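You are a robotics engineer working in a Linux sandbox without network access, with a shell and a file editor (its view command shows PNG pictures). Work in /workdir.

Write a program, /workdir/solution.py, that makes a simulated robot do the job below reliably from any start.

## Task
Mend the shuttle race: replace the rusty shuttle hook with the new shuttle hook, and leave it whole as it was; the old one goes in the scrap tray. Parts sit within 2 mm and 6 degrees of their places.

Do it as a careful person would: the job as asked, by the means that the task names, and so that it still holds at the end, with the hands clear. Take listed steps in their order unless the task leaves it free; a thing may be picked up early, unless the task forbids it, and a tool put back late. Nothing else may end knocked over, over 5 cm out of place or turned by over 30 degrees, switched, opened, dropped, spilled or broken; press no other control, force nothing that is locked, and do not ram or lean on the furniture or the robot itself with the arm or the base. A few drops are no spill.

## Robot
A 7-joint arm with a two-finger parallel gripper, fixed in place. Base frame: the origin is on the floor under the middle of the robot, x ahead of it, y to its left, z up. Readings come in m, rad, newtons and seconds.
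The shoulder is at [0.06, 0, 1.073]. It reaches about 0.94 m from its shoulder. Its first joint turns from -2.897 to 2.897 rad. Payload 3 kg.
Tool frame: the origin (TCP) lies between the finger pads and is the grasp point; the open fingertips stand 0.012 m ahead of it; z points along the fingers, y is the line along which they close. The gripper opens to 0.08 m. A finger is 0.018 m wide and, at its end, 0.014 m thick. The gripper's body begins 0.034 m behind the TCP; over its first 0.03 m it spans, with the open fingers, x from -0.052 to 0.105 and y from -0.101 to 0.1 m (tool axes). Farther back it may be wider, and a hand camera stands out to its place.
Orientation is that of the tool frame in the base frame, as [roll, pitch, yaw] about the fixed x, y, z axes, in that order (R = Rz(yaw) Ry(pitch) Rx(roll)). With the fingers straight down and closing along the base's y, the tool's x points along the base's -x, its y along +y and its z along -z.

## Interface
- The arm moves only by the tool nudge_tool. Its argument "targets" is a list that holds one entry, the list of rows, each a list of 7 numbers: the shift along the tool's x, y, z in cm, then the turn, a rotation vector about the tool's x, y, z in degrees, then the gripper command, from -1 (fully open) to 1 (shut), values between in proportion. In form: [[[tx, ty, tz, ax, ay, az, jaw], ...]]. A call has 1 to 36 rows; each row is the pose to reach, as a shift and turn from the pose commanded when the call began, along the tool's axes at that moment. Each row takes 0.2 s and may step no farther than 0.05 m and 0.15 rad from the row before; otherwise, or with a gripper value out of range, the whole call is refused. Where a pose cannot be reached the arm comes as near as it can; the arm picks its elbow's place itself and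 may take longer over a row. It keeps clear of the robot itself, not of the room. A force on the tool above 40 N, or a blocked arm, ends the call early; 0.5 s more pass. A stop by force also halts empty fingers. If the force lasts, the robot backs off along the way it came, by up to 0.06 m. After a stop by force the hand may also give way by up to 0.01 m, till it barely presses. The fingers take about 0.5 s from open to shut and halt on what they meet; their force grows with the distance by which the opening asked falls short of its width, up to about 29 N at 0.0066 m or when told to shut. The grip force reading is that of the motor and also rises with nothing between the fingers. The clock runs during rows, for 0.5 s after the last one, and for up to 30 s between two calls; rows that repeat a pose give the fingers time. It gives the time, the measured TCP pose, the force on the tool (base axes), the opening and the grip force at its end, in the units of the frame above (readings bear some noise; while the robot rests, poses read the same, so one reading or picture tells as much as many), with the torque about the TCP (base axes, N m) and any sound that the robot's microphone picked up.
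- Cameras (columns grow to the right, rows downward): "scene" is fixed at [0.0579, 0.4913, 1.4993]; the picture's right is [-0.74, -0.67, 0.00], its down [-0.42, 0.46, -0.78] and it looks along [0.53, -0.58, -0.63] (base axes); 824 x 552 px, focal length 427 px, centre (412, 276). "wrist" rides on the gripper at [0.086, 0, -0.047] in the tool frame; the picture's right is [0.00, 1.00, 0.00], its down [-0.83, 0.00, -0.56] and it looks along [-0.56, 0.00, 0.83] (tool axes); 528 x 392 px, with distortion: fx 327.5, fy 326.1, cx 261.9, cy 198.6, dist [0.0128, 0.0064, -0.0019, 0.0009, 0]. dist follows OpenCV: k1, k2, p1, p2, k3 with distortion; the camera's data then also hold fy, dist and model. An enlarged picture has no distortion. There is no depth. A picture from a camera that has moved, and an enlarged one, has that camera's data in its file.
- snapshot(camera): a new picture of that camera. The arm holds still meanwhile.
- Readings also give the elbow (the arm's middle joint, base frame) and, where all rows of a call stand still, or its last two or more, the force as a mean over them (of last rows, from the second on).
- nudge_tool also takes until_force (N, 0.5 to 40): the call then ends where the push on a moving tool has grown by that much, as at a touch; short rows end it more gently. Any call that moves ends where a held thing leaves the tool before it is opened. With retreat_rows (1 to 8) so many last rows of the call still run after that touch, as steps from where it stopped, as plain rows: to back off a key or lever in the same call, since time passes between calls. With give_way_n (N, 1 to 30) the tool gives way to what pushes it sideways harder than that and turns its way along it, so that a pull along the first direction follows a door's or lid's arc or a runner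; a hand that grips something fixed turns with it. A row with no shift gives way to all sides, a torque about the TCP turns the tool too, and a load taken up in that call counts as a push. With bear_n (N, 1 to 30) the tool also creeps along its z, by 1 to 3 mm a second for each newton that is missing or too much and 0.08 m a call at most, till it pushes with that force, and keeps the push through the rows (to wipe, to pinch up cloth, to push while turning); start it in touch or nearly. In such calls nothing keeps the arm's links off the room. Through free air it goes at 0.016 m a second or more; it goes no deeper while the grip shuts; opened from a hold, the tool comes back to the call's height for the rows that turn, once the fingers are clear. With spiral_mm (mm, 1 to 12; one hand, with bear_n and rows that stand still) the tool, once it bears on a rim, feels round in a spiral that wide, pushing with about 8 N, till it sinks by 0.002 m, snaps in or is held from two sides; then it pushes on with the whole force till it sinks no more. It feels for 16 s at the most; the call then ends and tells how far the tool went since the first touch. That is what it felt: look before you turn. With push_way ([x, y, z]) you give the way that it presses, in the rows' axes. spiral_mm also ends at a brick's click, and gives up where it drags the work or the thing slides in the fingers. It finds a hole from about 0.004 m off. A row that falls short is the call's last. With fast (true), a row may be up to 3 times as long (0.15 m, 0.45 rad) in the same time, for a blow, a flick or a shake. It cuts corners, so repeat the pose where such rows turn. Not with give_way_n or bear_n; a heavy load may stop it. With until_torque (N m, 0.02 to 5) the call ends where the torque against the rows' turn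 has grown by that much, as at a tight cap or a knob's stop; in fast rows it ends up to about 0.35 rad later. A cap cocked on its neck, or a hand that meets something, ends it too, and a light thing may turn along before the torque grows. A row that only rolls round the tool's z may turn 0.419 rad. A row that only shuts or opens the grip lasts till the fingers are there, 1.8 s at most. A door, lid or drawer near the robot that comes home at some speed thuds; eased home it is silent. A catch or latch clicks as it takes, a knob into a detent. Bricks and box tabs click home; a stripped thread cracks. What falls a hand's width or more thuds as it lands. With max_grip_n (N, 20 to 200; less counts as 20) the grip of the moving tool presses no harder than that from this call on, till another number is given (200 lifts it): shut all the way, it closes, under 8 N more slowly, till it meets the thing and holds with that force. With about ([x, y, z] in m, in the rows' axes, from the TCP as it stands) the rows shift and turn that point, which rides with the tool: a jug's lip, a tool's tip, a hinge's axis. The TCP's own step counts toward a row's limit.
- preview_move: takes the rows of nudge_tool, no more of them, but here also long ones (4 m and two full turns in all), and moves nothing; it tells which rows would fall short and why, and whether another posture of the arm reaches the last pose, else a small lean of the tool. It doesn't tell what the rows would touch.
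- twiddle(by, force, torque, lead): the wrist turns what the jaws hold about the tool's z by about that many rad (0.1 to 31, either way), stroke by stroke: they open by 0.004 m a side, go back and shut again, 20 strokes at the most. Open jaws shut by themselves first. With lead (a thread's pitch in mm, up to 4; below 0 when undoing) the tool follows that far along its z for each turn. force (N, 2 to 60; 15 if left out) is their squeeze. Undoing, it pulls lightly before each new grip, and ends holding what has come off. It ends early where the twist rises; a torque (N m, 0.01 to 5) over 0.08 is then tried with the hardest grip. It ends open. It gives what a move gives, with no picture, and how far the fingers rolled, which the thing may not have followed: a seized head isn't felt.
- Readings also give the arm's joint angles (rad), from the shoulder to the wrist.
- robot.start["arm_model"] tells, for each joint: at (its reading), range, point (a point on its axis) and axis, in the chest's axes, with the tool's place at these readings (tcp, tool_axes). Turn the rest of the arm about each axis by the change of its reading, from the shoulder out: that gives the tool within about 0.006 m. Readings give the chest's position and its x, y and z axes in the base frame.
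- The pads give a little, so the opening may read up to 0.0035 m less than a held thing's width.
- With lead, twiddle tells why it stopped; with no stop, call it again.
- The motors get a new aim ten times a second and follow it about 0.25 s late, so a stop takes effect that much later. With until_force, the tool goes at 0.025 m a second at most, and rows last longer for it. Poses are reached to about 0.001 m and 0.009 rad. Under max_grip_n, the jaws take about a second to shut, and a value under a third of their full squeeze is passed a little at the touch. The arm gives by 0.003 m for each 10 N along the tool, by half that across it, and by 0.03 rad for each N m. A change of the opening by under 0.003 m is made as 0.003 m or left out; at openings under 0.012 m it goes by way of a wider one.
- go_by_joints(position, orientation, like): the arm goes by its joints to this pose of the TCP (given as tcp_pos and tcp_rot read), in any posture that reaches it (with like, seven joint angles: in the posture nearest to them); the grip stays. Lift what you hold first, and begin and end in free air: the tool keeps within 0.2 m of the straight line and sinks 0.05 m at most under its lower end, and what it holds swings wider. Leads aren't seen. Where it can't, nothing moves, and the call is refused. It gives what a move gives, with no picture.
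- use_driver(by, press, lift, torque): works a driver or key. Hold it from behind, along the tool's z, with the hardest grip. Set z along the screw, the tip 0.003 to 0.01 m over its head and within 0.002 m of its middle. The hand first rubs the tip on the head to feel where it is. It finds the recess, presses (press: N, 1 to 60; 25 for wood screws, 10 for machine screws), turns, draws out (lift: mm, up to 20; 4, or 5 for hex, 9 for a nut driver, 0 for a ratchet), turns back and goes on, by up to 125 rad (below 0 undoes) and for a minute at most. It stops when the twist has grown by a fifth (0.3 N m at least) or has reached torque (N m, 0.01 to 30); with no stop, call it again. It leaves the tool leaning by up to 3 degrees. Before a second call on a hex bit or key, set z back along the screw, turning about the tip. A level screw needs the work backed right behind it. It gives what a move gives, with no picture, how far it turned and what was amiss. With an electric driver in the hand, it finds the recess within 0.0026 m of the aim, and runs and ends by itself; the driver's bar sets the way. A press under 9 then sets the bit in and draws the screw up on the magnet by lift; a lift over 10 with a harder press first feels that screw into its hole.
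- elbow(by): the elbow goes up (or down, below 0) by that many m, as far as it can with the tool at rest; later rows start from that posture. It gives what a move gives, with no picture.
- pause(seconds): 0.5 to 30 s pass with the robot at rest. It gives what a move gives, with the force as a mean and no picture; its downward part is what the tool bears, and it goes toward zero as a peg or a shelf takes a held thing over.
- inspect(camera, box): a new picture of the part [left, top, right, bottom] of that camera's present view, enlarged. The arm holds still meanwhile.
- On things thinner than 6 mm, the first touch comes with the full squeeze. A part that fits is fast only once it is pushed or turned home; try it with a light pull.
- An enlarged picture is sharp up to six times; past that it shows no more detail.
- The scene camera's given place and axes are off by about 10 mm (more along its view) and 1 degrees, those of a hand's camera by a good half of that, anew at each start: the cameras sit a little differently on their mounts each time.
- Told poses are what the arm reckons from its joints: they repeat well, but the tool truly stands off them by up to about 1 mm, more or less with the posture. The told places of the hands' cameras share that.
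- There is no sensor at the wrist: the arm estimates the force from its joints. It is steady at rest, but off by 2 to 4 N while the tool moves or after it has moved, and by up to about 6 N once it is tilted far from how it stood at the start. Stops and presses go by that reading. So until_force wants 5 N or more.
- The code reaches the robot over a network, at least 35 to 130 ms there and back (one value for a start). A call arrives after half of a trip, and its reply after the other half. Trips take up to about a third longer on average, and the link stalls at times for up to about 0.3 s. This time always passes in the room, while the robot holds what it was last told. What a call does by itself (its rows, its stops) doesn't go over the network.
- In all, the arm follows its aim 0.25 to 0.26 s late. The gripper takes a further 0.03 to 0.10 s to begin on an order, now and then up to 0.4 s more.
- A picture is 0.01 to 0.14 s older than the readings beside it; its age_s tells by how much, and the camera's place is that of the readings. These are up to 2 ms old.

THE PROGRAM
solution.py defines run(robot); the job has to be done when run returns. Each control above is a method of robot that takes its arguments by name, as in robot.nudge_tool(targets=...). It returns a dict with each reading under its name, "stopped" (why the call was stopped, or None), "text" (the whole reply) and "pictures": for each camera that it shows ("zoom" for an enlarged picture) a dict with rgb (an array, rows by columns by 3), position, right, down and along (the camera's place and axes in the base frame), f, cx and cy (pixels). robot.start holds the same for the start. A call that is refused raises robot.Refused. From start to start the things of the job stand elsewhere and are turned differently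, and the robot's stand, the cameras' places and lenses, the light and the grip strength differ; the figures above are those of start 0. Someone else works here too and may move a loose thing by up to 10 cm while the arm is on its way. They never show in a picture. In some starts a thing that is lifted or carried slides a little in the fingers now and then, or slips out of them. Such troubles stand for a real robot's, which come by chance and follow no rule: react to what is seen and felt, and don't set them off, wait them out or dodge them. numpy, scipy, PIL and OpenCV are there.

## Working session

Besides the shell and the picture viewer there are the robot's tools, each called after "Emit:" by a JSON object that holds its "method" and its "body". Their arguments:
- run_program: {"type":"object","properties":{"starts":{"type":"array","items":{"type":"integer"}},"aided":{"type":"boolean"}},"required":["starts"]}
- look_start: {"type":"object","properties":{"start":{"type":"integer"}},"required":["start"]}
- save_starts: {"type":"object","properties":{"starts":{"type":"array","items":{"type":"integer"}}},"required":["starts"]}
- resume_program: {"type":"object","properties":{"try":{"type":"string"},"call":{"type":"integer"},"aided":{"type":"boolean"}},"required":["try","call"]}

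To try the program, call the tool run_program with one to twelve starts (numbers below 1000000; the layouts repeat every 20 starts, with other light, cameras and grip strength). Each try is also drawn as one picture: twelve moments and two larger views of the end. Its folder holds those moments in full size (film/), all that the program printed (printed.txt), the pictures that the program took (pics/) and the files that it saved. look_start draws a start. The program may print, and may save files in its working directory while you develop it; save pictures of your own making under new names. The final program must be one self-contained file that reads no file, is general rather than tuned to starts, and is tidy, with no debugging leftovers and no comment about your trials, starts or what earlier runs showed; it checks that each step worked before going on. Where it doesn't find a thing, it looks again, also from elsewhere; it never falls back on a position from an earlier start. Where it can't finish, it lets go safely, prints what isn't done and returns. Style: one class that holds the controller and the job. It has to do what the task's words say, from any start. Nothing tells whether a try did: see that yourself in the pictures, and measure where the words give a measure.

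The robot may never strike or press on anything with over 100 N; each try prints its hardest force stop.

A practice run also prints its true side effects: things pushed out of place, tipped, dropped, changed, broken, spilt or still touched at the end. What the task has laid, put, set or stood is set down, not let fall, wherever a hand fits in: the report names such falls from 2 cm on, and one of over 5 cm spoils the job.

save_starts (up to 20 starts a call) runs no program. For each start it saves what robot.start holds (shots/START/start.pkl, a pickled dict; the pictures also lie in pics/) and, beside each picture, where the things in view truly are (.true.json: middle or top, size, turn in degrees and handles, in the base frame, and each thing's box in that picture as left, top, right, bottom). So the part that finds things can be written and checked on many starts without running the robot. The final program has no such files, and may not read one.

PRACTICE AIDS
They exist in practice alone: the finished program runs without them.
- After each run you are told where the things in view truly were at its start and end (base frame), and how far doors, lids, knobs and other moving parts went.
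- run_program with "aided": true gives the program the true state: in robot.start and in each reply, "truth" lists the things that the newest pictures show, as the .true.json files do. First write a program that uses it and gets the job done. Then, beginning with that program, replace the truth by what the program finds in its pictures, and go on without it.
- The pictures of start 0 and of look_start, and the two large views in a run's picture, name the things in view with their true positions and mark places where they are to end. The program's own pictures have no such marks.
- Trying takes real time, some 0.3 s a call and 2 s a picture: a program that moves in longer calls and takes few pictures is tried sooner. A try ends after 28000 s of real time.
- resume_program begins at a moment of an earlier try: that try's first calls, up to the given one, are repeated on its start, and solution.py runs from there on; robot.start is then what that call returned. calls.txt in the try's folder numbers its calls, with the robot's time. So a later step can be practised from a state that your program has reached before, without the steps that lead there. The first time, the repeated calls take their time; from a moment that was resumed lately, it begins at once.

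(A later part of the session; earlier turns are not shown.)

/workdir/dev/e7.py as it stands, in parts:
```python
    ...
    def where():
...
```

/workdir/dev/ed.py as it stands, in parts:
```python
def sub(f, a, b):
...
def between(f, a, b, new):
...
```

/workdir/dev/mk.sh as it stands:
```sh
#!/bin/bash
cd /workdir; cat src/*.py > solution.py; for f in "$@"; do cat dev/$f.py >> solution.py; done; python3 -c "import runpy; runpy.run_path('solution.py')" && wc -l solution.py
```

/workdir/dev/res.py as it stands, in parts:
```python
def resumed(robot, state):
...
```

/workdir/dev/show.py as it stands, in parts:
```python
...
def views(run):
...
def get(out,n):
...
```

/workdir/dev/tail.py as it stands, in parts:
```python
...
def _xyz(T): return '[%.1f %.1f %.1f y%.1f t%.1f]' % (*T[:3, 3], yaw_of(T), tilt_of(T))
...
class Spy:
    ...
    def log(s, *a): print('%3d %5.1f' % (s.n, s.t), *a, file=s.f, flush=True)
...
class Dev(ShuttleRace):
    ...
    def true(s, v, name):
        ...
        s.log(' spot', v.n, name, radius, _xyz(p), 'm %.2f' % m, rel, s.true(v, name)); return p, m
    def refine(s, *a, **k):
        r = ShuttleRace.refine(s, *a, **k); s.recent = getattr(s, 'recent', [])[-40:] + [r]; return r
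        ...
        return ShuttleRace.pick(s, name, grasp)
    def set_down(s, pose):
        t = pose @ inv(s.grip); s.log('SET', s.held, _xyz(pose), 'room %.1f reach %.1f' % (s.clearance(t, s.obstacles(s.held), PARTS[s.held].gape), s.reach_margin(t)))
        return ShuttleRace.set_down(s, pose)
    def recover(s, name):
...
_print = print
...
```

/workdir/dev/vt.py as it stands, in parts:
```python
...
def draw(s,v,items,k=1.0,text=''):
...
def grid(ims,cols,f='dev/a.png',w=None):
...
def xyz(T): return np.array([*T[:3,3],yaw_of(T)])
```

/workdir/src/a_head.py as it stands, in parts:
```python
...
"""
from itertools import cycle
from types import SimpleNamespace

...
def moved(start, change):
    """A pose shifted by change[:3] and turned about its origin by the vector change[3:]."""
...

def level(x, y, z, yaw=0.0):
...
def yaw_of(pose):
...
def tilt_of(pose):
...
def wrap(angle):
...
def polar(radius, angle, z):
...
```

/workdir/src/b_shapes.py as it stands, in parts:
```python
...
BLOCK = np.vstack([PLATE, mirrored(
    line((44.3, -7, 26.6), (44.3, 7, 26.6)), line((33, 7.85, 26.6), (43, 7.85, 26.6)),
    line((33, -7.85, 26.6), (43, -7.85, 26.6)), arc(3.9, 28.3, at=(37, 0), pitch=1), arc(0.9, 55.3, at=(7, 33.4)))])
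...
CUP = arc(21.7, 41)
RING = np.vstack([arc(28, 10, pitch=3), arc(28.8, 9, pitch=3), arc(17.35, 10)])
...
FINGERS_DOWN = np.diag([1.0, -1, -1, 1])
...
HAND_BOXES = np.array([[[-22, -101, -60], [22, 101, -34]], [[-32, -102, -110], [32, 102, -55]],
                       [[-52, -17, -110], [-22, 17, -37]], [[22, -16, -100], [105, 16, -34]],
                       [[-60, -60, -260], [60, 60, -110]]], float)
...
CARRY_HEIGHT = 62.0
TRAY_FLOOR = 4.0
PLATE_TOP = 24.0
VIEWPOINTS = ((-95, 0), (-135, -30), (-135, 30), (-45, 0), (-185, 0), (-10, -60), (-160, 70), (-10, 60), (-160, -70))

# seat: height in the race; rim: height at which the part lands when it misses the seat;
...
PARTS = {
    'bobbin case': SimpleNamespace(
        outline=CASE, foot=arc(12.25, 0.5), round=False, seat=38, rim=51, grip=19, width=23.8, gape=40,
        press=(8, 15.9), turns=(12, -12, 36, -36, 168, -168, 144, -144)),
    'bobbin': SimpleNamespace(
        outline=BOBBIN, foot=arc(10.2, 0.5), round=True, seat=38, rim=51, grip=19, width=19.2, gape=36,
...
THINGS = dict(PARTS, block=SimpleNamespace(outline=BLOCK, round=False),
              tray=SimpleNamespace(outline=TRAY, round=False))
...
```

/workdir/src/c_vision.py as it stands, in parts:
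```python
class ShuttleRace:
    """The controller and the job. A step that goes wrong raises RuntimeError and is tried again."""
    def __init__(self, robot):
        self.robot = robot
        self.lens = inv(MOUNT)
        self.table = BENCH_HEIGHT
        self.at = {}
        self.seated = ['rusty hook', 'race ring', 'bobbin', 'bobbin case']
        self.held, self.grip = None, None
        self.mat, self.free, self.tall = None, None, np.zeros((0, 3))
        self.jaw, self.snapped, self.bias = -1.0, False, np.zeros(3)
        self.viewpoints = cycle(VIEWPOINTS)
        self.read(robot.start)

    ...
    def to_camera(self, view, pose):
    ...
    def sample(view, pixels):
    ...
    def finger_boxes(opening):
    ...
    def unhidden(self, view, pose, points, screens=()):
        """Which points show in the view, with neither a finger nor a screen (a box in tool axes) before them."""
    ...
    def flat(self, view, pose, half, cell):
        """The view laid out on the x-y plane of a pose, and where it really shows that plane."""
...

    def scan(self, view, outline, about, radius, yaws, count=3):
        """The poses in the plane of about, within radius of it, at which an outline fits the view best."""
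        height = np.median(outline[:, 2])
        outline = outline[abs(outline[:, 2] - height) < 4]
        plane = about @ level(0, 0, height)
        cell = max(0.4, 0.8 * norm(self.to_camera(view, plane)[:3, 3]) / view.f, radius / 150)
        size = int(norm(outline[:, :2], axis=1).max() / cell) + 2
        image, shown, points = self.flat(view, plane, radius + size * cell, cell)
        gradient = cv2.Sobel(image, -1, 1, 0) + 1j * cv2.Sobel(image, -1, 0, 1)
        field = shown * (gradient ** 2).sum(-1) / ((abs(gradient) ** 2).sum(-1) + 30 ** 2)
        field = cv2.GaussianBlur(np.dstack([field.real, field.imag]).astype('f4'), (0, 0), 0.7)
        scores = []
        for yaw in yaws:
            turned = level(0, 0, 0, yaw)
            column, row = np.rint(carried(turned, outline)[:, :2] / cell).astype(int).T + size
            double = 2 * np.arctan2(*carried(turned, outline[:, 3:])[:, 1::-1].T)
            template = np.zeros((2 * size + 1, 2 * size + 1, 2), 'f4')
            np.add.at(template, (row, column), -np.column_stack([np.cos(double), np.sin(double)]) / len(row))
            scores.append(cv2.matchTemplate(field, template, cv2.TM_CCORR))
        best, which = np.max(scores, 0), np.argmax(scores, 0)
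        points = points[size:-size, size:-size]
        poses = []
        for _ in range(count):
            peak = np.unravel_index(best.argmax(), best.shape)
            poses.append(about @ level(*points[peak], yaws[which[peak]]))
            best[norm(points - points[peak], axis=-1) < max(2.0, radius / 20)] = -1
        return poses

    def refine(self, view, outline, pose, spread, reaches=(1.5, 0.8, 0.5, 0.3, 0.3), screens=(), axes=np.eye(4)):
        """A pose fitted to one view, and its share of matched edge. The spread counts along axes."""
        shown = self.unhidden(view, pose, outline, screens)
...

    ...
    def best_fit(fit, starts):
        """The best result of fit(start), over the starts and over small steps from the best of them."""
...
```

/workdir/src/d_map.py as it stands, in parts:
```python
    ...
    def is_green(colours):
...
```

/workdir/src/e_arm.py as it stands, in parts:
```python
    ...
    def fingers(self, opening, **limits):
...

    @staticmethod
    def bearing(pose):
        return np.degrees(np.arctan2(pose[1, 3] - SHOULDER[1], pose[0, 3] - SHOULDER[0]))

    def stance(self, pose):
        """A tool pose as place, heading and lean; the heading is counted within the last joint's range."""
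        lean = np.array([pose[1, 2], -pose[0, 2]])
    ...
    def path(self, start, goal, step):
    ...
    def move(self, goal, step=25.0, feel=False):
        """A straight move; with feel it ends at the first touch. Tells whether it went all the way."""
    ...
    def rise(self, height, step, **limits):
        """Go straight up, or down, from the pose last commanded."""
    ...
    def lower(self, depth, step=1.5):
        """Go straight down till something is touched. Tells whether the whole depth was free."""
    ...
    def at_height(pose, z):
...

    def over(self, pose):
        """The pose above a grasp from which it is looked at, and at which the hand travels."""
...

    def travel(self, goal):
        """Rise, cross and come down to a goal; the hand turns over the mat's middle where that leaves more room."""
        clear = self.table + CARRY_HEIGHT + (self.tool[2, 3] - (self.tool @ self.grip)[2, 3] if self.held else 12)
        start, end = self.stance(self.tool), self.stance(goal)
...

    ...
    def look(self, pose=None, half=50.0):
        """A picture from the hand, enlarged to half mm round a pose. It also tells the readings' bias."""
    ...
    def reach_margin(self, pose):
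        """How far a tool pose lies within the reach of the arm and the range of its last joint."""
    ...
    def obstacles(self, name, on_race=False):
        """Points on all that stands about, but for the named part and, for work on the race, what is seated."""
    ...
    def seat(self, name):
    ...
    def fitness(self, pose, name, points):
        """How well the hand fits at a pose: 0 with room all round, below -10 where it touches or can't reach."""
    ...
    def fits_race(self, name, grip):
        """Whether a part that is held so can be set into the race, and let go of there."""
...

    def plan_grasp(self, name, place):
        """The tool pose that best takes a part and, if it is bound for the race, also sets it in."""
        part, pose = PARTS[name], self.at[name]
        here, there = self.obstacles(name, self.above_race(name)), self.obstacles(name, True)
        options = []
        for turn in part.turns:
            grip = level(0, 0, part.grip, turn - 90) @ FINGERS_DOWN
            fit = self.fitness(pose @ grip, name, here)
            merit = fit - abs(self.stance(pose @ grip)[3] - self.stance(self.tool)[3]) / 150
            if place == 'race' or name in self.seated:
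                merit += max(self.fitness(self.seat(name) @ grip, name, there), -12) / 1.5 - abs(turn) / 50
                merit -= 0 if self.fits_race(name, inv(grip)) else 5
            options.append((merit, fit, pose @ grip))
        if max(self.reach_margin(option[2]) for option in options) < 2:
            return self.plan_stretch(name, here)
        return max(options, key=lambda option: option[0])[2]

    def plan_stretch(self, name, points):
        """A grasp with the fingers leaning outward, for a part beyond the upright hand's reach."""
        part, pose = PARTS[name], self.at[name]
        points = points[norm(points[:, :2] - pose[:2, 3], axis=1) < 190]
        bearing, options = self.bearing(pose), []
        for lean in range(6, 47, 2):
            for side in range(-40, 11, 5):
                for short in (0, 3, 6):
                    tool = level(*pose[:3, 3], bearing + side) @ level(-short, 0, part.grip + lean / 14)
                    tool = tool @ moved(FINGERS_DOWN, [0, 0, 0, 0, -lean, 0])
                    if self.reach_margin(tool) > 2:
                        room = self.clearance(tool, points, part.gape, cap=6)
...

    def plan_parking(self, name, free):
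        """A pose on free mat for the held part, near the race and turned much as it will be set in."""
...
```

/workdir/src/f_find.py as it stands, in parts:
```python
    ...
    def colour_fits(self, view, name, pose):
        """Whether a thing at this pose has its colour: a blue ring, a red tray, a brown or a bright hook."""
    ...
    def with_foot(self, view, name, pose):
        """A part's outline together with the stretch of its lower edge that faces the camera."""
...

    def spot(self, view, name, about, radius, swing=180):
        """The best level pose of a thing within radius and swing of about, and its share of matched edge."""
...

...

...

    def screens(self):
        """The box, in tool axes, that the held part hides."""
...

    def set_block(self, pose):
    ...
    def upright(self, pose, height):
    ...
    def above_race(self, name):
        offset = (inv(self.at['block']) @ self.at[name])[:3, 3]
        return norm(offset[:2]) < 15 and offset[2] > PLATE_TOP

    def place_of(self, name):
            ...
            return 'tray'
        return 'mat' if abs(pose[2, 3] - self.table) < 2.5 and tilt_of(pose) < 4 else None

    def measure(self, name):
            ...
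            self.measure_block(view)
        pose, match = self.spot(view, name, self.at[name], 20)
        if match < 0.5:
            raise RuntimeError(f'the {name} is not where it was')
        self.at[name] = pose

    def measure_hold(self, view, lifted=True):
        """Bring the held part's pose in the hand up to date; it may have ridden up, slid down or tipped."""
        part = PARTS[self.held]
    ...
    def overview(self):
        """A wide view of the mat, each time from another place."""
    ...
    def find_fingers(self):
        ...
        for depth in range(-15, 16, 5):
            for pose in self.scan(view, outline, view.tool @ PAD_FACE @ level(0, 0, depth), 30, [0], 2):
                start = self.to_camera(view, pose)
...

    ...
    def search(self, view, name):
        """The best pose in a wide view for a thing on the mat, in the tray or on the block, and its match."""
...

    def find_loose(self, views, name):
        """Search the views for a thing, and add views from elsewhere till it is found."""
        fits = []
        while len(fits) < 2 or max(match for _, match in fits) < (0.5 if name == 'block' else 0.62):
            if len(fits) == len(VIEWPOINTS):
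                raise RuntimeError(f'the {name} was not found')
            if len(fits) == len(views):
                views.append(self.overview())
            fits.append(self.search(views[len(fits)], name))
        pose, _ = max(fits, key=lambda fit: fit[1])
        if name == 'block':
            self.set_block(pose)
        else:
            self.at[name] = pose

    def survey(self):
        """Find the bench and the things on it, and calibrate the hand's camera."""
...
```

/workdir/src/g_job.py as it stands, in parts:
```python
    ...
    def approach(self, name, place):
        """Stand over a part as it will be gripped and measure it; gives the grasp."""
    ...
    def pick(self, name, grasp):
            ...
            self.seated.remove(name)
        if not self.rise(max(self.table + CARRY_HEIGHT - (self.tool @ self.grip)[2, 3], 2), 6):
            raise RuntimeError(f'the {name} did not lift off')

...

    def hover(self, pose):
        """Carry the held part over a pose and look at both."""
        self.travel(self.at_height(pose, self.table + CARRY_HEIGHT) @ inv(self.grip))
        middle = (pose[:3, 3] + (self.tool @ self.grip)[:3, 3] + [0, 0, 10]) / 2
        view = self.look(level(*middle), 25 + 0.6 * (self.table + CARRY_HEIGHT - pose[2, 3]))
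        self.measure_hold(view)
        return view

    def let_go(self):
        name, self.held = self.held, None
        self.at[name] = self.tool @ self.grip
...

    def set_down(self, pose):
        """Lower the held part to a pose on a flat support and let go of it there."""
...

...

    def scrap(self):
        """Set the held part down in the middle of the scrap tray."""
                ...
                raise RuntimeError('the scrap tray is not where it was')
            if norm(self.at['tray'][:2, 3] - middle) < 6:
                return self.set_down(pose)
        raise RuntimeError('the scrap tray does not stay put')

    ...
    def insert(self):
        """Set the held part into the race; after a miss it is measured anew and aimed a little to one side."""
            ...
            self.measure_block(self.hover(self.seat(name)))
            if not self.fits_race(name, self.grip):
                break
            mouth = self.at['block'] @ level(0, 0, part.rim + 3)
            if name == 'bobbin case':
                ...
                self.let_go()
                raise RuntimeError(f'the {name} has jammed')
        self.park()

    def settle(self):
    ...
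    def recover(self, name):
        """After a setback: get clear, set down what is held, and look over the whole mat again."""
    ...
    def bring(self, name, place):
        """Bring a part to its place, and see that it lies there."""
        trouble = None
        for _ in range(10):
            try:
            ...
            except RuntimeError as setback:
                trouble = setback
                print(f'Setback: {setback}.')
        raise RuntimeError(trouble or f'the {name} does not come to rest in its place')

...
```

```bash
cd /workdir && cp -r src dev/src_039 && cat dev/ed.py && cd dev && python3 - <<'E'
from ed import *
sub('A','from itertools import cycle\n','from contextlib import suppress\nfrom itertools import cycle, product\n')
sub('B',"VIEWPOINTS = (","""TIPS = [polar(tilt, way, 0) for tilt, step in ((0, 360), (15, 60), (30, 40), (45, 30)) for way in range(0, 360, step)]
VIEWPOINTS = (""")
between('C','    def scan(self','    def refine(self','''    def scan(self, view, outline, about, radius, turns=(np.eye(4),), count=3):
        """The poses in the plane of about, within radius of it and turned so, that fit an outline to the view best."""
        height = np.median(outline[:, 2])
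        outline = outline[abs(outline[:, 2] - height) < 4]
        plane = about @ level(0, 0, height)
        eye = inv(self.to_camera(view, plane))[:3, 3]
        cell = max(0.4, 0.8 * norm(eye) / view.f, radius / 150)
        casts = [turn[:2, :2].T - np.outer(turn[2, :2], eye[:2] / eye[2]) for turn in turns]
        size = int(max(norm(outline[:, :2] @ cast, axis=1).max() for cast in casts) / cell) + 2
        image, shown, points = self.flat(view, plane, radius + size * cell, cell)
        gradient = cv2.Sobel(image, -1, 1, 0) + 1j * cv2.Sobel(image, -1, 0, 1)
        field = shown * (gradient ** 2).sum(-1) / ((abs(gradient) ** 2).sum(-1) + 30 ** 2)
        field = cv2.GaussianBlur(np.dstack([field.real, field.imag]).astype('f4'), (0, 0), 0.7)
        best, which = -1.0, 0
        for index, cast in enumerate(casts):
            column, row = np.rint(outline[:, :2] @ cast / cell).astype(int).T + size
            double = 2 * np.arctan2(*(outline[:, 3:5] @ cast).T[::-1])
            template = np.zeros((2 * size + 1, 2 * size + 1, 2), 'f4')
            np.add.at(template, (row, column), -np.column_stack([np.cos(double), np.sin(double)]) / len(row))
            score = cv2.matchTemplate(field, template, cv2.TM_CCORR)
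            best, which = np.maximum(best, score), np.where(score > best, index, which)
        points = points[size:-size, size:-size]
        poses = []
        for _ in range(count):
            peak = np.unravel_index(best.argmax(), best.shape)
            poses.append(plane @ level(*points[peak]) @ turns[which[peak]] @ level(0, 0, -height))
            best[norm(points - points[peak], axis=-1) < max(2.0, radius / 20)] = -1
        return poses

''')
sub('F',"level(0, 0, depth), 30, [0], 2)","level(0, 0, depth), 30, count=2)")
between('F','    def spot(self','    def screens(self','''    def block_outline(self, view, pose):
        """The block's edges but for those behind the race, and the race's lip while it lies bare."""
        sight = inv(self.to_camera(view, pose))[:3, 3] - BLOCK[:, :3]
        passing = BLOCK[:, :2] + sight[:, :2] * np.maximum(42 - BLOCK[:, 2:3], 0) / sight[:, 2:]
        shown = BLOCK[norm(passing, axis=1) > 29]
        return shown if 'race ring' in self.seated else np.vstack([shown, CUP])

    def fit_thing(self, view, name, start, reaches, tipped=False):
        """A thing's pose fitted from a start, and its share of matched edge; only a tipped one may rise or lean."""
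        outline = THINGS[name].outline
        if name == 'block':
            outline = self.block_outline(view, start)
        elif name in PARTS and (tipped or start[2, 3] < self.table + PLATE_TOP + 2):
            outline = self.with_foot(view, name, start)
        spread = [3, 3, *((5, 6, 6) if tipped else (0.2, 0.05, 0.05)), 0.01 if THINGS[name].round else 5]
        pose, match = self.refine(view, outline, start, spread, reaches, self.screens())
        return pose, match * self.colour_fits(view, name, pose)

    def spot(self, view, name, about, radius, swing=180):
        """The best pose of a thing in the plane of about, within radius and swing of it; and its match."""
        thing = THINGS[name]
        step = 170 / norm(thing.outline[:, :2], axis=1).max() * (0.5 if radius < 40 else 1)
        count = 0 if thing.round else int(swing / step)
        turns = [level(0, 0, 0, step * k) for k in range(-count, count + 1)]
        reaches = (1.5, 0.8, 0.5, 0.3, 0.3) if radius < 40 else (3, 2, 1, 0.5)
        return self.best_fit(lambda start: self.fit_thing(view, name, start, reaches, tilt_of(about) > TIPPED),
                             [about, *self.scan(view, thing.outline, about, radius, turns)])

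    def spot_tipped(self, view, name, radius):
        """The best pose of a part that leans on something, within radius of its last place; and its match."""
        part, near = PARTS[name], self.at[name][:2, 3]
        yaws = [yaw_of(self.at[name])] if part.round else range(0, 360, 10)
        turns = [moved(level(0, 0, 0, yaw), [0, 0, 0, *tip]) for tip in TIPS for yaw in yaws]
        starts = [pose for height in (4, 16, 28, 40)
                  for pose in self.scan(view, part.outline, level(*near, self.table + height), radius, turns)]
        return self.best_fit(lambda start: self.fit_thing(view, name, start, (3, 2, 1.5, 1, 0.6, 0.4), True), starts)

''')
sub('B',"PLATE_TOP = 24.0\n","PLATE_TOP = 24.0\nTIPPED = 4.0\n")
E
cd /workdir && python3 - <<'E'
import sys; sys.path.insert(0,'dev')
from show import *
d,out=views('039_start68')
s,v=get(out,171); p,m=s.spot(v,'block',s.at['block'],20,15); print(xyz(p),m,xyz(s.at['block']))
d,out=views('039_start81')
for n in (137,139,141,143):
    s,v=get(out,n); t=time.time(); p,m=s.spot_tipped(v,'race ring',70); print(n,xyz(p),tilt_of(p),p[:2,2],m,time.time()-t)
print(v.truth['race ring'])
E
```

```text
def sub(f, a, b):
    f = '/workdir/' + {'A': 'src/a_head.py', 'B': 'src/b_shapes.py', 'C': 'src/c_vision.py', 'D': 'src/d_map.py', 'E': 'src/e_arm.py', 'F': 'src/f_find.py', 'G': 'src/g_job.py', 'T': 'dev/tail.py'}[f]
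    s = open(f).read(); assert s.count(a) == 1, (f, a, s.count(a)); open(f, 'w').write(s.replace(a, b))
def between(f, a, b, new):
    f = '/workdir/' + {'A': 'src/a_head.py', 'B': 'src/b_shapes.py', 'C': 'src/c_vision.py', 'D': 'src/d_map.py', 'E': 'src/e_arm.py', 'F': 'src/f_find.py', 'G': 'src/g_job.py', 'T': 'dev/tail.py'}[f]
    s = open(f).read(); assert s.count(a) == 1, (f, a, s.count(a)); i = s.index(a); j = s.index(b, i + 1) if b else len(s); open(f, 'w').write(s[:i] + new + s[j:])
[595.4  453.66 778.54  42.26] 0.6597458220877935 [594.68 454.65 778.39  41.35]
137 [102.33 760.22 814.97  57.09] 29.73512966272694 [ 0.25 -0.43] 0.8311925740668299 0.39360713958740234
139 [105.46 766.54 807.89  52.88] 28.304859846042213 [ 0.16 -0.45] 0.7943120143724002 0.339099645614624
141 [103.98 761.29 811.16  52.81] 28.165748101692433 [ 0.17 -0.44] 0.8402877685291443 0.392810583114624
143 [102.08 767.86 808.48  51.03] 34.29891035292415 [ 0.14 -0.55] 0.8118290555869996 0.34046387672424316
{'name': 'race ring', 'centre': [0.103, 0.758, 0.819], 'size': [0.058, 0.058, 0.01], 'yaw': 57.0, 'tilt': 28, 'foot_top_z': [0.796, 0.842]}
```

```bash
cd /workdir && python3 - <<'E'
import sys; sys.path.insert(0,'dev')
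from show import *
d,out=views('039_start68')
s,v=get(out,171); p,m=s.spot(v,'block',s.at['block'],20,15)
o=np.vstack([s.block_outline(v,p),RING+[0,0,34,0,0,0]])
grid([draw(s,v,[(p,o)],1.3),draw(s,v,[(s.at['block'],o)],1.3)],2)
print(s.refine(v,o,p,[3,3,.2,.05,.05,5],screens=s.screens()))
print(xyz(s.fit_thing(v,'block',s.at['block'],(1.5,.8,.5,.3,.3))[0]),s.fit_thing(v,'block',s.at['block'],(1.5,.8,.5,.3,.3))[1])
E
grep -n "spot .* block 20" runs/039_start68/log.txt | cut -c1-150 | head -20
```

```text
(array([[  0.75,  -0.66,   0.  , 594.92],
       [  0.66,   0.75,   0.  , 454.18],
       [ -0.  ,   0.  ,   1.  , 778.38],
       [  0.  ,   0.  ,   0.  ,   1.  ]]), np.float64(0.7282450946684914))
[595.32 454.15 778.42  41.76] 0.5598343318504692
52: 25  33.2  spot 25 block 20 [594.7 454.5 778.4 y41.4 t0.0] m 0.68 rel [1.0 0.2 -0.4 y0.1 t0.0] TRUE [595.0 454.0 777.0 y41.0 t0]
61: 27  34.8  spot 27 block 20 [594.9 454.3 778.3 y41.4 t0.0] m 0.69 rel [0.1 -0.3 0.1 y0.0 t0.0] TRUE [595.0 454.0 777.0 y41.0 t0]
92: 49  61.4  spot 49 block 20 [594.7 454.7 777.9 y41.4 t0.0] m 0.57 rel [0.1 0.5 -0.4 y-0.0 t0.1] TRUE [595.0 454.0 777.0 y41.0 t0]
119: 67  82.2  spot 67 block 20 [594.5 454.4 778.5 y41.4 t0.0] m 0.67 rel [-0.4 -0.1 0.6 y-0.0 t0.1] TRUE [595.0 454.0 777.0 y41.0 t0]
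151: 90 113.2  spot 90 block 20 [595.1 454.1 778.2 y41.3 t0.0] m 0.77 rel [0.3 -0.6 -0.3 y-0.1 t0.0] TRUE [595.0 454.0 777.0 y41.0 t0]
195:120 152.5  spot 120 block 20 [594.2 453.9 778.0 y41.3 t0.0] m 0.76 rel [-0.9 0.4 -0.1 y-0.0 t0.0] TRUE [595.0 454.0 777.0 y41.0 t0]
211:131 162.0  spot 131 block 20 [594.1 454.0 778.4 y41.4 t0.0] m 0.72 rel [0.1 0.1 0.4 y0.1 t0.0] TRUE [595.0 454.0 777.0 y41.0 t0]
232:145 190.2  spot 145 block 20 [594.8 454.4 777.8 y41.6 t0.0] m 0.83 rel [0.8 -0.2 -0.7 y0.2 t0.0] TRUE [595.0 454.0 777.0 y41.0 t0]
245:154 199.1  spot 154 block 20 [594.7 454.7 778.4 y41.3 t0.0] m 0.65 rel [0.0 0.3 0.6 y-0.2 t0.0] TRUE [595.0 454.0 777.0 y41.0 t0]
269:171 221.5  spot 171 block 20 [595.0 454.4 778.3 y41.4 t0.0] m 0.41 rel [0.1 -0.5 -0.1 y0.0 t0.0] TRUE [595.0 454.0 777.0 y41.0 t0]
320:198 261.7  spot 198 block 20 [594.2 454.5 778.2 y41.5 t0.0] m 0.42 rel [-0.3 -0.1 -0.0 y0.1 t0.0] TRUE [595.0 454.0 777.0 y41.0 t0]
369:223 296.2  spot 223 block 20 [594.2 454.3 778.2 y41.5 t0.0] m 0.43 rel [-0.4 -0.4 -0.0 y-0.0 t0.0] TRUE [595.0 454.0 777.0 y41.0 t0]
419:249 330.9  spot 249 block 20 [593.9 454.3 778.3 y41.4 t0.0] m 0.44 rel [0.1 0.4 -0.0 y0.2 t0.0] TRUE [595.0 454.0 777.0 y41.0 t0]
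467:273 363.9  spot 273 block 20 [593.9 454.3 778.2 y41.5 t0.0] m 0.44 rel [-0.3 0.3 -0.1 y0.3 t0.0] TRUE [595.0 454.0 777.0 y41.0 t0]
516:298 398.6  spot 298 block 20 [594.2 454.4 778.2 y41.5 t0.0] m 0.44 rel [-0.3 -0.0 -0.1 y0.2 t0.0] TRUE [595.0 454.0 777.0 y41.0 t0]
565:323 433.8  spot 323 block 20 [593.7 454.4 778.2 y41.6 t0.0] m 0.43 rel [-0.7 0.1 -0.1 y0.3 t0.0] TRUE [595.0 454.0 777.0 y41.0 t0]
614:348 467.9  spot 348 block 20 [594.3 454.5 778.2 y41.4 t0.0] m 0.45 rel [-0.3 0.2 -0.1 y0.2 t0.0] TRUE [595.0 454.0 777.0 y41.0 t0]
664:374 502.9  spot 374 block 20 [593.9 454.3 778.2 y41.5 t0.0] m 0.41 rel [-0.1 0.7 -0.1 y0.1 t0.0] TRUE [595.0 454.0 777.0 y41.0 t0]
712:398 536.1  spot 398 block 20 [598.2 458.2 778.2 y41.5 t0.0] m 0.38 rel [5.8 0.3 -0.1 y0.3 t0.0] TRUE [595.0 454.0 777.0 y41.0 t0]
```

View /workdir/dev/a.png

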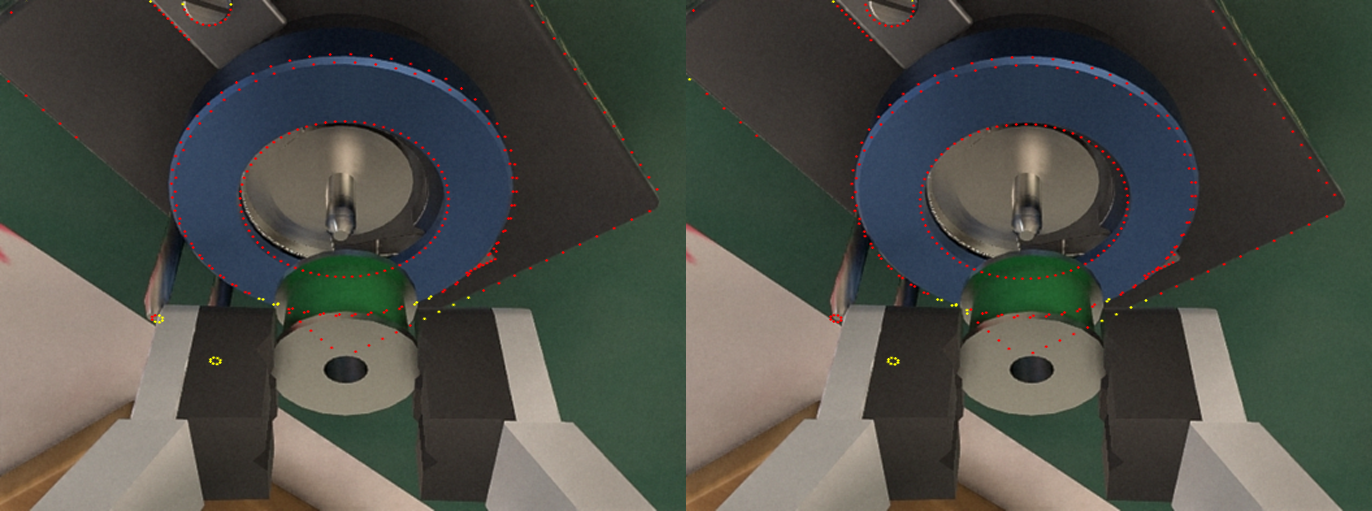

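```bash
cd /workdir/dev && python3 - <<'E'
from ed import *
between('F','    def block_outline(self','    def fit_thing(self','''    def block_outline(self, view, pose):
        """The block's edges but for those behind the race; with the bare race's lip, or with a ring that is fast."""
        sight = inv(self.to_camera(view, pose))[:3, 3] - BLOCK[:, :3]
        passing = BLOCK[:, :2] + sight[:, :2] * np.maximum(42 - BLOCK[:, 2:3], 0) / sight[:, 2:]
        pieces = [BLOCK[norm(passing, axis=1) > 29]]
        if 'race ring' not in self.seated:
            pieces.append(CUP)
        elif self.held or 'bobbin' in self.seated:
            pieces.append(RING + [0, 0, PARTS['race ring'].seat, 0, 0, 0])
        return np.vstack(pieces)

''')
sub('F',"return norm(offset[:2]) < 15 and offset[2] > PLATE_TOP","return norm(offset[:2]) < 15 and offset[2] > PLATE_TOP and tilt_of(self.at[name]) < TIPPED")
sub('F',"and tilt_of(pose) < 4 else None","and tilt_of(pose) < TIPPED else None")
sub('F','''        pose, match = self.spot(view, name, self.at[name], 20)
        if match < 0.5:
''','''        pose, match = self.spot(view, name, self.at[name], 20)
        if match < 0.62:
            tipped, fit = self.spot_tipped(view, name, 20)
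            if fit > max(match + 0.1, 0.65):
                pose, match = tipped, fit
        if match < 0.5:
''')
between('F','    def find_loose(self','    def survey(self','''    def find_loose(self, views, name):
        """Search the views for a thing, also for a part tipped where it was lost, and add views till it is found."""
        fits = []
        for index in range(len(VIEWPOINTS)):
            if index == len(views):
                views.append(self.overview())
            fits.append(self.search(views[index], name))
            if index > 1 and name in PARTS and name in self.at:
                pose, match = self.spot_tipped(self.look(self.upright(self.at[name], 20), 90), name, 70)
                fits.append((pose, match - 0.05))
            pose, match = max(fits, key=lambda fit: fit[1])
            if index and match > (0.5 if name == 'block' else 0.62):
                return self.set_block(pose) if name == 'block' else self.at.update({name: pose})
        raise RuntimeError(f'the {name} was not found')

''')
# arm
between('E','    def over(self','    def travel(self','''    def depth(self, pose):
        """How far below its TCP the hand, at a pose, reaches with what it holds."""
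        boxes = np.vstack([HAND_BOXES, self.finger_boxes(self.opening), *([box] for box in self.screens())])
        return (boxes * -pose[2, :3]).max(1).sum(1).max()

    def over(self, pose):
        """The pose above a grasp from which it is looked at."""
        return self.at_height(pose, max(pose[2, 3] + 45, self.table + CARRY_HEIGHT + 11 + self.depth(pose)))

''')
sub('E',"clear = self.table + CARRY_HEIGHT + (self.tool[2, 3] - (self.tool @ self.grip)[2, 3] if self.held else 12)",
 "clear = self.table + CARRY_HEIGHT + max(self.depth(self.tool), self.depth(goal))")
between('E','    def plan_grasp(self','    def plan_stretch(self','''    def plan_grasp(self, name, place):
        """The tool pose that best takes a part and, if it is bound for the race, also sets it in."""
        part, pose = PARTS[name], self.at[name]
        here, there = self.obstacles(name, self.above_race(name)), self.obstacles(name, True)
        options = []
        for turn, lean in product(part.turns, range(-45, 46, 15) if tilt_of(pose) > TIPPED else [0]):
            grip = moved(level(0, 0, part.grip - 7), [0, 0, 0, *polar(lean, turn, 0)]) @ level(0, 0, 7, turn - 90)
            grip = grip @ FINGERS_DOWN
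            tool = pose @ grip
            merit = self.fitness(tool, name, here) - abs(self.stance(tool)[3] - self.stance(self.tool)[3]) / 150
            merit -= sum(2 for failed in self.failed_turns if abs(wrap(turn - failed)) < 15)
            if tilt_of(pose) > TIPPED:
                merit -= tilt_of(tool) / 8 + abs(lean) / 12 + 5 * max(self.table + self.depth(tool) - tool[2, 3], 0)
            elif place == 'race' or name in self.seated:
                merit += max(self.fitness(self.seat(name) @ grip, name, there), -12) / 1.5 - abs(turn) / 50
                merit -= 0 if self.fits_race(name, inv(grip)) else 5
            options.append((merit, turn, tool))
        if max(self.reach_margin(option[2]) for option in options) < 2:
            return self.plan_stretch(name, here)
        _, self.turn, tool = max(options, key=lambda option: option[0])
        return tool

''')
sub('C',"        self.held, self.grip = None, None\n","        self.held, self.grip = None, None\n        self.turn, self.failed_turns = 0, []\n")
sub('G',"if not self.rise(max(self.table + CARRY_HEIGHT - (self.tool @ self.grip)[2, 3], 2), 6):","if not self.rise(max(self.table + CARRY_HEIGHT + self.depth(self.tool) - self.tool[2, 3], 2), 6):")
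between('G','    def hover(self','    def let_go(self','''    def hover(self, pose):
        """Carry the held part over a pose; gives a view of both."""
        self.travel(self.at_height(pose, self.table + CARRY_HEIGHT) @ inv(self.grip))
        middle = (pose[:3, 3] + (self.tool @ self.grip)[:3, 3] + [0, 0, 10]) / 2
        view = self.look(level(*middle), 25 + 0.6 * (self.table + CARRY_HEIGHT - pose[2, 3]))
        with suppress(RuntimeError):
            self.measure_hold(view)
        return view

''')
between('G','    def set_down(self','    def scrap(self','''    def set_down(self, pose, slack=3.0):
        """Lower the held part to a pose on a flat support and let go, unless it stops more than slack short of it."""
        name, goal = self.held, pose @ inv(self.grip)
        if self.move(level(0, 0, 35) @ goal, 15) and self.move(level(0, 0, 4) @ goal, 5, feel=True):
            self.lower(self.tool[2, 3] - goal[2, 3] + 0.5)
        if self.tool[2, 3] > goal[2, 3] + slack:
            return False
        self.let_go()
        self.at[name] = self.upright(self.at[name], pose[2, 3] - self.table)
        return True

    def park(self):
        """Set the held part down on the mat, at a spot that is seen to be bare."""
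        name, free, slack = self.held, self.free.copy(), 3.0
        for _ in range(8):
            pose = self.plan_parking(name, free.copy())
            view = self.hover(pose)
            area = np.vstack([PARTS[name].outline * [share, share, 0, 1, 1, 1] for share in (0.4, 0.8, 1.1)])
            area = area[self.unhidden(view, pose, area, self.screens())]
            pixels = self.pixels(view, self.to_camera(view, pose), area)
            if not len(area) or self.is_green(self.sample(view, pixels[None])).mean() > 0.95:
                if self.set_down(pose, slack):
                    return
                slack += 10
            cell = np.rint((inv(self.mat) @ pose)[:2, 3] / 2).astype(int) + len(free) // 2
            cv2.circle(free, cell.tolist(), 10, 0, -1)
        raise RuntimeError(f'no bare spot was found for the {name}')

''')
sub('G','''            if norm(self.at['tray'][:2, 3] - middle) < 6:
                return self.set_down(pose)
        raise RuntimeError('the scrap tray does not stay put')''','''            if norm(self.at['tray'][:2, 3] - middle) < 6 and self.set_down(pose, 6):
                return
        raise RuntimeError(f'the {name} does not go into the scrap tray')''')
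sub('G','''            if not self.fits_race(name, self.grip):
                break
''','''            if not self.fits_race(name, self.grip):
                return self.park()
''')
sub('G','''                raise RuntimeError(f'the {name} has jammed')
        self.park()
''','''                raise RuntimeError(f'the {name} has jammed')
        raise RuntimeError(f'the {name} does not go into the race')
''')
sub('G',"        trouble = None\n        for _ in range(10):","        trouble, self.failed_turns = None, []\n        for _ in range(10):")
sub('G',"                trouble = setback\n","                trouble = setback\n                self.failed_turns.append(self.turn)\n")
sub('T',"def set_down(s, pose):","def set_down(s, pose, *a):")
sub('T',"return ShuttleRace.set_down(s, pose)","return ShuttleRace.set_down(s, pose, *a)")
sub('T',"    def refine(s, *a, **k):","""    def spot_tipped(s, v, name, radius):
        p, m = ShuttleRace.spot_tipped(s, v, name, radius); v.rec['fits'].append((name, p, m))
        s.log(' tipped', v.n, name, radius, _xyz(p), 'm %.2f' % m, s.true(v, name)); return p, m
    def refine(s, *a, **k):""")
E
./mk.sh tail
```

```text
1238 solution.py
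```

```bash
cd /workdir && cat > dev/drop.py <<'E'


def drops(robot, state, todo):
    s = resumed(robot, state)
    for name, on, dx, dy in todo:
        try:
            s.log('DROPTEST', name, on, dx, dy); s.failed_turns = []
            s.pick(name, s.approach(name, 'mat'))
            p = s.at[on] @ level(dx, dy, 0)
            s.travel(level(*p[:2, 3], s.table + CARRY_HEIGHT, yaw_of(s.tool @ s.grip)) @ inv(s.grip))
            s.at[name] = s.tool @ s.grip; s.held = None; s.fingers(80); s.robot.pause(seconds=1.0)
            v = s.look(); s.log('DROPPED', name, on, dx, dy, s.true(v, name))
            try: s.recover(name)
            except RuntimeError as e: s.log('PRINT recover failed', e)
            s.bring(name, 'mat'); s.log('DROPOK')
        except RuntimeError as e:
            s.log('DROPFAIL', e); break
        except Exception: s.log(traceback.format_exc()); _print(traceback.format_exc()[-600:]); break
    pickle.dump(dict(meta=s.meta, mat=s.mat, free=s.free, tall=s.tall, lens=s.lens, table=s.table), open('meta.pkl', 'wb'))
E
cat > dev/e1.py <<'E'
def run(robot):
    R = 'race ring'
    drops(robot, '039_start81/state122.pkl', [(R,'block',0,-26),(R,'block',0,-50),(R,'block',62,0),(R,'block',10,8),(R,'block',0,30),(R,'block',-50,-40),(R,'tray',40,0),(R,'bobbin case',22,0),(R,'bobbin',20,0),(R,'block',0,-60),(R,'block',-30,0)])
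E
dev/mk.sh tail res drop e1
```

```text
1273 solution.py
```

Emit:
{"method": "resume_program", "body": {"try": "039_start81", "call": 122, "aided": true}}

```text
start 81: the program ran to its end; ended at 164 s after 10 calls; force stops 0; side effects: none; picture: runs/040_start81/film.png
truly, at the start (base frame, m): race block middle [0.093, 0.782, 0.804], turned 59.0 degrees; new shuttle hook middle [0.093, 0.669, 0.784], turned 36.0 degrees; race ring middle [0.093, 0.782, 0.816], turned 59.0 degrees; bobbin case middle [0.082, 0.788, 0.823], turned 59.0 degrees; rusty shuttle hook middle [0.089, 0.784, 0.82], turned 59.0 degrees; race scrap top [0.06, 0.583, 0.781], turned 90.0 degrees; lid middle [-0.22, 0.565, 0.844], turned -90.0 degrees; small jar middle [-0.22, 0.565, 0.811], turned -90.0 degrees; thread spool middle [-0.104, 0.568, 0.809], turned -9.0 degrees; thread spool middle [-0.104, 0.616, 0.809], turned -171.0 degrees; thread spool middle [-0.056, 0.616, 0.809], turned -88.0 degrees; button middle [-0.23, 0.638, 0.777], turned -40.0 degrees; button middle [-0.194, 0.637, 0.777], turned -87.0 degrees; thread spool middle [-0.104, 0.664, 0.809], turned -127.0 degrees; spool rack middle [-0.08, 0.64, 0.798], turned -90.0 degrees
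truly, at the end (base frame, m): race block middle [0.093, 0.782, 0.804], turned 59.0 degrees; new shuttle hook middle [0.089, 0.784, 0.82], turned 60.0 degrees; green bobbin middle [0.198, 0.718, 0.783], turned 59.0 degrees; race ring middle [0.135, 0.755, 0.801], turned 65.0 degrees; bobbin case middle [0.18, 0.765, 0.785], turned 59.0 degrees; rusty shuttle hook middle [0.059, 0.585, 0.788], turned 60.0 degrees; race scrap top [0.06, 0.583, 0.781], turned 90.0 degrees; thread spool middle [-0.056, 0.712, 0.809], turned 18.0 degrees; thread spool middle [-0.056, 0.664, 0.809], turned -136.0 degrees; scrap tray middle [0.06, 0.583, 0.787], turned 90.0 degrees; tailor's chalk middle [-0.069, 0.83, 0.778], turned -70.0 degrees; thread spool middle [-0.056, 0.616, 0.809], turned -88.0 degrees; spool rack middle [-0.08, 0.64, 0.798], turned -90.0 degrees; thread spool middle [-0.104, 0.664, 0.809], turned -127.0 degrees; thread spool middle [-0.104, 0.616, 0.809], turned -171.0 degrees; thread spool middle [-0.104, 0.568, 0.809], turned -9.0 degrees
```

```bash
cd /workdir && cut -c1-220 runs/040_start81/log.txt | tail; cat runs/040_start81/printed.txt
```

```text
  3 151.6    nudge 2 [ 0.    0.    0.    0.    0.    0.   -0.85]  -> [183.2 581.5 861.2] F [-2.5, -1.1, -1.3] w 74.4  
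  4 153.0    nudge 4 [-0.15 -0.22 54.54 -0.08 -0.   -0.44 -0.85]  -> [183.3 581.6 807. ] F [-1.6, -1.3, 0.2] w 74.4  
  5 154.6    nudge 5 [-0.21 -0.14 16.34 -0.14 -0.    0.07 -0.85] feel -> [183.  582.1 791.2] F [-2.4, -0.6, 0.8] w 74.4  
  6 156.7    nudge 2 [0. 0. 0. 0. 0. 0. 1.]  -> [182.8 581.9 790.6] F [-1.7, 0.2, 1.1] w 56.8  
  7 156.7   look [183.6 582.1 790.3 y-20.9 t0.2]
  7 156.7  hold 7  race ring grip [ 0.21 -0.   13.32] change [-0.26 -0.    0.18] [-0.    0.13  0.  ] m 0.83 [183.8 582.0 777.0 y59.0 t0.1] TRUE [182.0 582.0 777.0 y59.0 t0]
  8 158.6    nudge 6 [ 0.02  0.02 -8.5   0.    0.    0.    1.  ]  -> [183.  582.  799.6] F [-1.6, -1.3, -1.7] w 56.4  
  9 161.0    nudge 9 [  0.11   0.19 -52.95   0.     0.     0.     1.  ]  -> [182.8 581.8 852.6] F [-1.5, 0.3, -1.9] w 56.4  
 10 163.8    nudge 10 [-129.38 -150.37   -0.82    0.08   -0.1    -0.      1.  ]  -> [116.1 769.  852.8] F [-1.7, -0.7, -2.2] w 5.2 stopped in row 10: the held thing left the tool; the commanded pose is 
 10 163.8 DROPFAIL the race ring slipped out of the fingers
```

```bash
cd /workdir && cat > dev/drop.py <<'E'


def drops(robot, state, todo):
    s = resumed(robot, state)
    for name, on, dx, dy in todo:
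        try:
            s.log('DROPTEST', name, on, dx, dy); s.failed_turns = []
            try:
                s.pick(name, s.approach(name, 'mat'))
                p = s.at[on] @ level(dx, dy, 0)
                s.travel(level(*p[:2, 3], s.table + CARRY_HEIGHT, yaw_of(s.tool @ s.grip)) @ inv(s.grip))
                s.at[name] = s.tool @ s.grip; s.held = None
            except RuntimeError as e: s.log('PRINT real', e)
            s.fingers(80); s.robot.pause(seconds=1.0)
            v = s.look(); s.log('DROPPED', name, on, dx, dy, s.true(v, name))
            try: s.recover(name)
            except RuntimeError as e: s.log('PRINT recover failed', e); raise
            s.bring(name, 'mat'); s.log('DROPOK')
        except RuntimeError as e:
            s.log('DROPFAIL', e)
            todo[:] = [t if t[0] != name else ('skip', 0, 0, 0) for t in todo]
            if s.held: break
        except KeyError: pass
        except Exception: s.log(traceback.format_exc()); _print(traceback.format_exc()[-600:]); break
    pickle.dump(dict(meta=s.meta, mat=s.mat, free=s.free, tall=s.tall, lens=s.lens, table=s.table), open('meta.pkl', 'wb'))
E
dev/mk.sh tail res drop e1
```

```text
1279 solution.py
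```

Emit:
{"method": "resume_program", "body": {"try": "039_start81", "call": 122, "aided": true}}

```text
start 81: the program ran to its end; ended at 347 s after 140 calls; force stops 0; side effects: none; picture: runs/041_start81/film.png
truly, at the start (base frame, m): race block middle [0.093, 0.782, 0.804], turned 59.0 degrees; new shuttle hook middle [0.093, 0.669, 0.784], turned 36.0 degrees; race ring middle [0.093, 0.782, 0.816], turned 59.0 degrees; bobbin case middle [0.082, 0.788, 0.823], turned 59.0 degrees; rusty shuttle hook middle [0.089, 0.784, 0.82], turned 59.0 degrees; race scrap top [0.06, 0.583, 0.781], turned 90.0 degrees; lid middle [-0.22, 0.565, 0.844], turned -90.0 degrees; small jar middle [-0.22, 0.565, 0.811], turned -90.0 degrees; thread spool middle [-0.104, 0.568, 0.809], turned -9.0 degrees; thread spool middle [-0.104, 0.616, 0.809], turned -171.0 degrees; thread spool middle [-0.056, 0.616, 0.809], turned -88.0 degrees; button middle [-0.23, 0.638, 0.777], turned -40.0 degrees; button middle [-0.194, 0.637, 0.777], turned -87.0 degrees; thread spool middle [-0.104, 0.664, 0.809], turned -127.0 degrees; spool rack middle [-0.08, 0.64, 0.798], turned -90.0 degrees
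truly, at the end (base frame, m): race block middle [0.093, 0.782, 0.804], turned 59.0 degrees; new shuttle hook middle [0.089, 0.784, 0.82], turned 60.0 degrees; green bobbin middle [0.198, 0.718, 0.783], turned 59.0 degrees; race ring middle [0.138, 0.83, 0.799], turned -4.0 degrees; bobbin case middle [0.18, 0.765, 0.785], turned 59.0 degrees; rusty shuttle hook middle [0.059, 0.585, 0.788], turned 60.0 degrees; race scrap top [0.06, 0.583, 0.781], turned 90.0 degrees; scrap tray middle [0.06, 0.583, 0.787], turned 90.0 degrees; thread spool middle [-0.056, 0.712, 0.809], turned 18.0 degrees; thread spool middle [-0.056, 0.664, 0.809], turned -136.0 degrees; thread spool middle [-0.056, 0.616, 0.809], turned -88.0 degrees; thread spool middle [-0.104, 0.712, 0.809], turned 135.0 degrees; thread spool middle [-0.104, 0.664, 0.809], turned -127.0 degrees; thread spool middle [-0.104, 0.616, 0.809], turned -171.0 degrees; spool rack middle [-0.08, 0.64, 0.798], turned -90.0 degrees; tailor's chalk middle [-0.069, 0.83, 0.778], turned -70.0 degrees
```

```bash
cd /workdir && grep -E "DROP|PRINT|tipped|PICK|WIDE|stopped|Error" $(ls -d runs/*_start81 | tail -1)/log.txt | cut -c1-190
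```

```text
  0   0.0 DROPTEST race ring block 0 -26
  2 150.0 PICK race ring [184.0 581.9 790.6 y-21.0 t0.0] turn 10 room 15.0 reach 122.9
 14 167.0 DROPPED race ring block 0 -26 TRUE [133.0 755.0 773.0 y51.0 t50]
 22 176.1  tipped 22 race ring 70 [130.3 757.4 798.3 y59.3 t49.4] m 0.79 TRUE [133.0 755.0 773.0 y51.0 t50]
 24 181.3 PICK race ring [134.9 751.7 809.6 y-10.0 t23.1] turn 21 room 11.7 reach 102.1
 37 201.1    nudge 3 [-2.88 -0.02  2.83  0.    0.    0.    1.  ] feel -> [180.2 651.2 792. ] F [-4.1, 0.1, -1.9] w 57.0 stopped in row 3: the force on the tool changed by as much as was aske
 45 215.7    nudge 3 [-2.75 -0.02  2.77  0.    0.    0.    1.  ] feel -> [168.  592.4 792. ] F [-0.5, -1.9, 1.7] w 56.8 stopped in row 3: the force on the tool changed by as much as was aske
 49 221.5 DROPOK
 49 221.5 DROPTEST race ring block 0 -50
 51 222.5 PICK race ring [167.4 588.9 790.7 y-125.9 t0.0] turn 10 room 12.1 reach 88.4
 62 238.2 DROPPED race ring block 0 -50 TRUE [135.0 756.0 769.0 y-73.0 t46]
 70 247.7  tipped 70 race ring 70 [132.3 757.8 797.5 y-50.3 t45.4] m 0.80 TRUE [135.0 756.0 769.0 y-73.0 t46]
 72 252.9 PICK race ring [138.7 752.7 808.9 y-8.3 t22.6] turn 132 room 8.0 reach 102.5
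 89 280.1 DROPOK
 89 280.1 DROPTEST race ring block 62 0
 91 281.0 PICK race ring [136.5 686.2 790.6 y-11.3 t0.0] turn 50 room 11.9 reach 112.7
100 297.7 PRINT real the arm fell short of its goal
103 300.5 DROPPED race ring block 62 0 TRUE [138.0 830.0 770.0 y-4.0 t40]
108 309.4  hold 108 WIDE 0.17 race ring grip [ 0.25  0.06 12.69] change [0. 0. 0.] [0. 0. 0.] m 0.20 [159.8 662.0 839.4 y59.0 t0.5] TRUE [138.0 830.0 770.0 y-4.0 t40]
122 329.7  tipped 122 race ring 70 [202.3 701.3 795.5 y56.7 t29.4] m 0.19 TRUE [138.0 830.0 770.0 y-4.0 t40]
125 332.5  tipped 125 race ring 70 [197.5 708.5 782.8 y63.4 t27.9] m 0.00 TRUE [138.0 830.0 770.0 y-4.0 t40]
128 334.8  tipped 128 race ring 70 [201.0 705.1 792.2 y56.5 t30.1] m 0.21 TRUE [138.0 830.0 770.0 y-4.0 t40]
131 337.2  tipped 131 race ring 70 [221.9 691.1 784.9 y68.2 t46.9] m 0.00 TRUE [138.0 830.0 770.0 y-4.0 t40]
134 340.0  tipped 134 race ring 70 [197.1 708.9 784.0 y63.5 t27.1] m 0.00 TRUE [138.0 830.0 770.0 y-4.0 t40]
137 343.0  tipped 137 race ring 70 [197.8 708.3 781.9 y63.7 t28.1] m 0.00 TRUE [138.0 830.0 770.0 y-4.0 t40]
140 346.4  tipped 140 race ring 70 [197.6 708.7 783.5 y67.0 t43.4] m 0.00 TRUE [138.0 830.0 770.0 y-4.0 t40]
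140 346.4 PRINT recover failed the race ring was not found
140 346.4 DROPFAIL the race ring was not found
140 346.4 DROPTEST skip 0 0 0
140 346.4 DROPTEST skip 0 0 0
140 346.4 DROPTEST skip 0 0 0
140 346.4 DROPTEST skip 0 0 0
140 346.4 DROPTEST skip 0 0 0
140 346.4 DROPTEST skip 0 0 0
140 346.4 DROPTEST skip 0 0 0
140 346.4 DROPTEST skip 0 0 0
```

```bash
cd /workdir/dev && python3 - <<'E'
from ed import *
sub('E','''            grip = moved(level(0, 0, part.grip - 7), [0, 0, 0, *polar(lean, turn, 0)]) @ level(0, 0, 7, turn - 90)
            grip = grip @ FINGERS_DOWN
''','''            grip = self.grip_on(part, turn - 90, lean)
''')
sub('E','''                    tool = level(*pose[:3, 3], bearing + side) @ level(-short, 0, part.grip + lean / 14)
                    tool = tool @ moved(FINGERS_DOWN, [0, 0, 0, 0, -lean, 0])
''','''                    tool = level(*pose[:3, 3], bearing + side) @ level(-short, 0, 0) @ self.grip_on(part, 0, lean)
''')
sub('E','''    def plan_grasp(self''','''    @staticmethod
    def grip_on(part, heading, lean):
        """The tool's pose on a part, with the fingers leaning about their closing line and ending above its foot."""
        return level(0, 0, part.grip + abs(lean) / 14, heading) @ moved(FINGERS_DOWN, [0, 0, 0, 0, -lean, 0])

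    def plan_grasp(self''')
E
cd ..; ls runs/039_start{68,41,62}/state*; grep BRING runs/039_start68/log.txt
sed -i "s/except RuntimeError as e: s.log('PRINT real', e)/except RuntimeError as e:\n                s.log('PRINT real', e)\n                if s.held: s.at[name] = s.tool @ s.grip; s.held = None/" dev/drop.py
```

```text
runs/039_start41/state117.pkl
runs/039_start41/state142.pkl
runs/039_start41/state161.pkl
runs/039_start41/state185.pkl
runs/039_start41/state42.pkl
runs/039_start41/state60.pkl
runs/039_start41/state79.pkl
runs/039_start41/state98.pkl
runs/039_start62/state102.pkl
runs/039_start62/state142.pkl
runs/039_start62/state167.pkl
runs/039_start62/state191.pkl
runs/039_start62/state215.pkl
runs/039_start62/state45.pkl
runs/039_start62/state64.pkl
runs/039_start62/state82.pkl
runs/039_start68/state107.pkl
runs/039_start68/state131.pkl
runs/039_start68/state159.pkl
runs/039_start68/state45.pkl
runs/039_start68/state65.pkl
runs/039_start68/state86.pkl
 25  33.2 BRING bobbin case mat
 45  57.0 BRING bobbin mat
 65  80.6 BRING race ring mat
 86 108.1 BRING rusty hook tray
107 135.0 BRING new hook race
131 162.0 BRING race ring race
159 207.4 BRING bobbin race
```

```bash
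cd /workdir && cat > dev/e1.py <<'E'
def run(robot):
    R = 'race ring'
    drops(robot, '039_start68/state131.pkl', [(R,'block',62,0),(R,'block',10,8),(R,'block',0,-12),(R,'block',-50,-40),(R,'tray',40,0),(R,'bobbin case',22,0),(R,'bobbin',20,0),(R,'block',0,-60),(R,'block',-30,0),(R,'block',0,30),(R,'block',0,-42),(R,'block',0,1)])
E
dev/mk.sh tail res drop e1
```

```text
1284 solution.py
```

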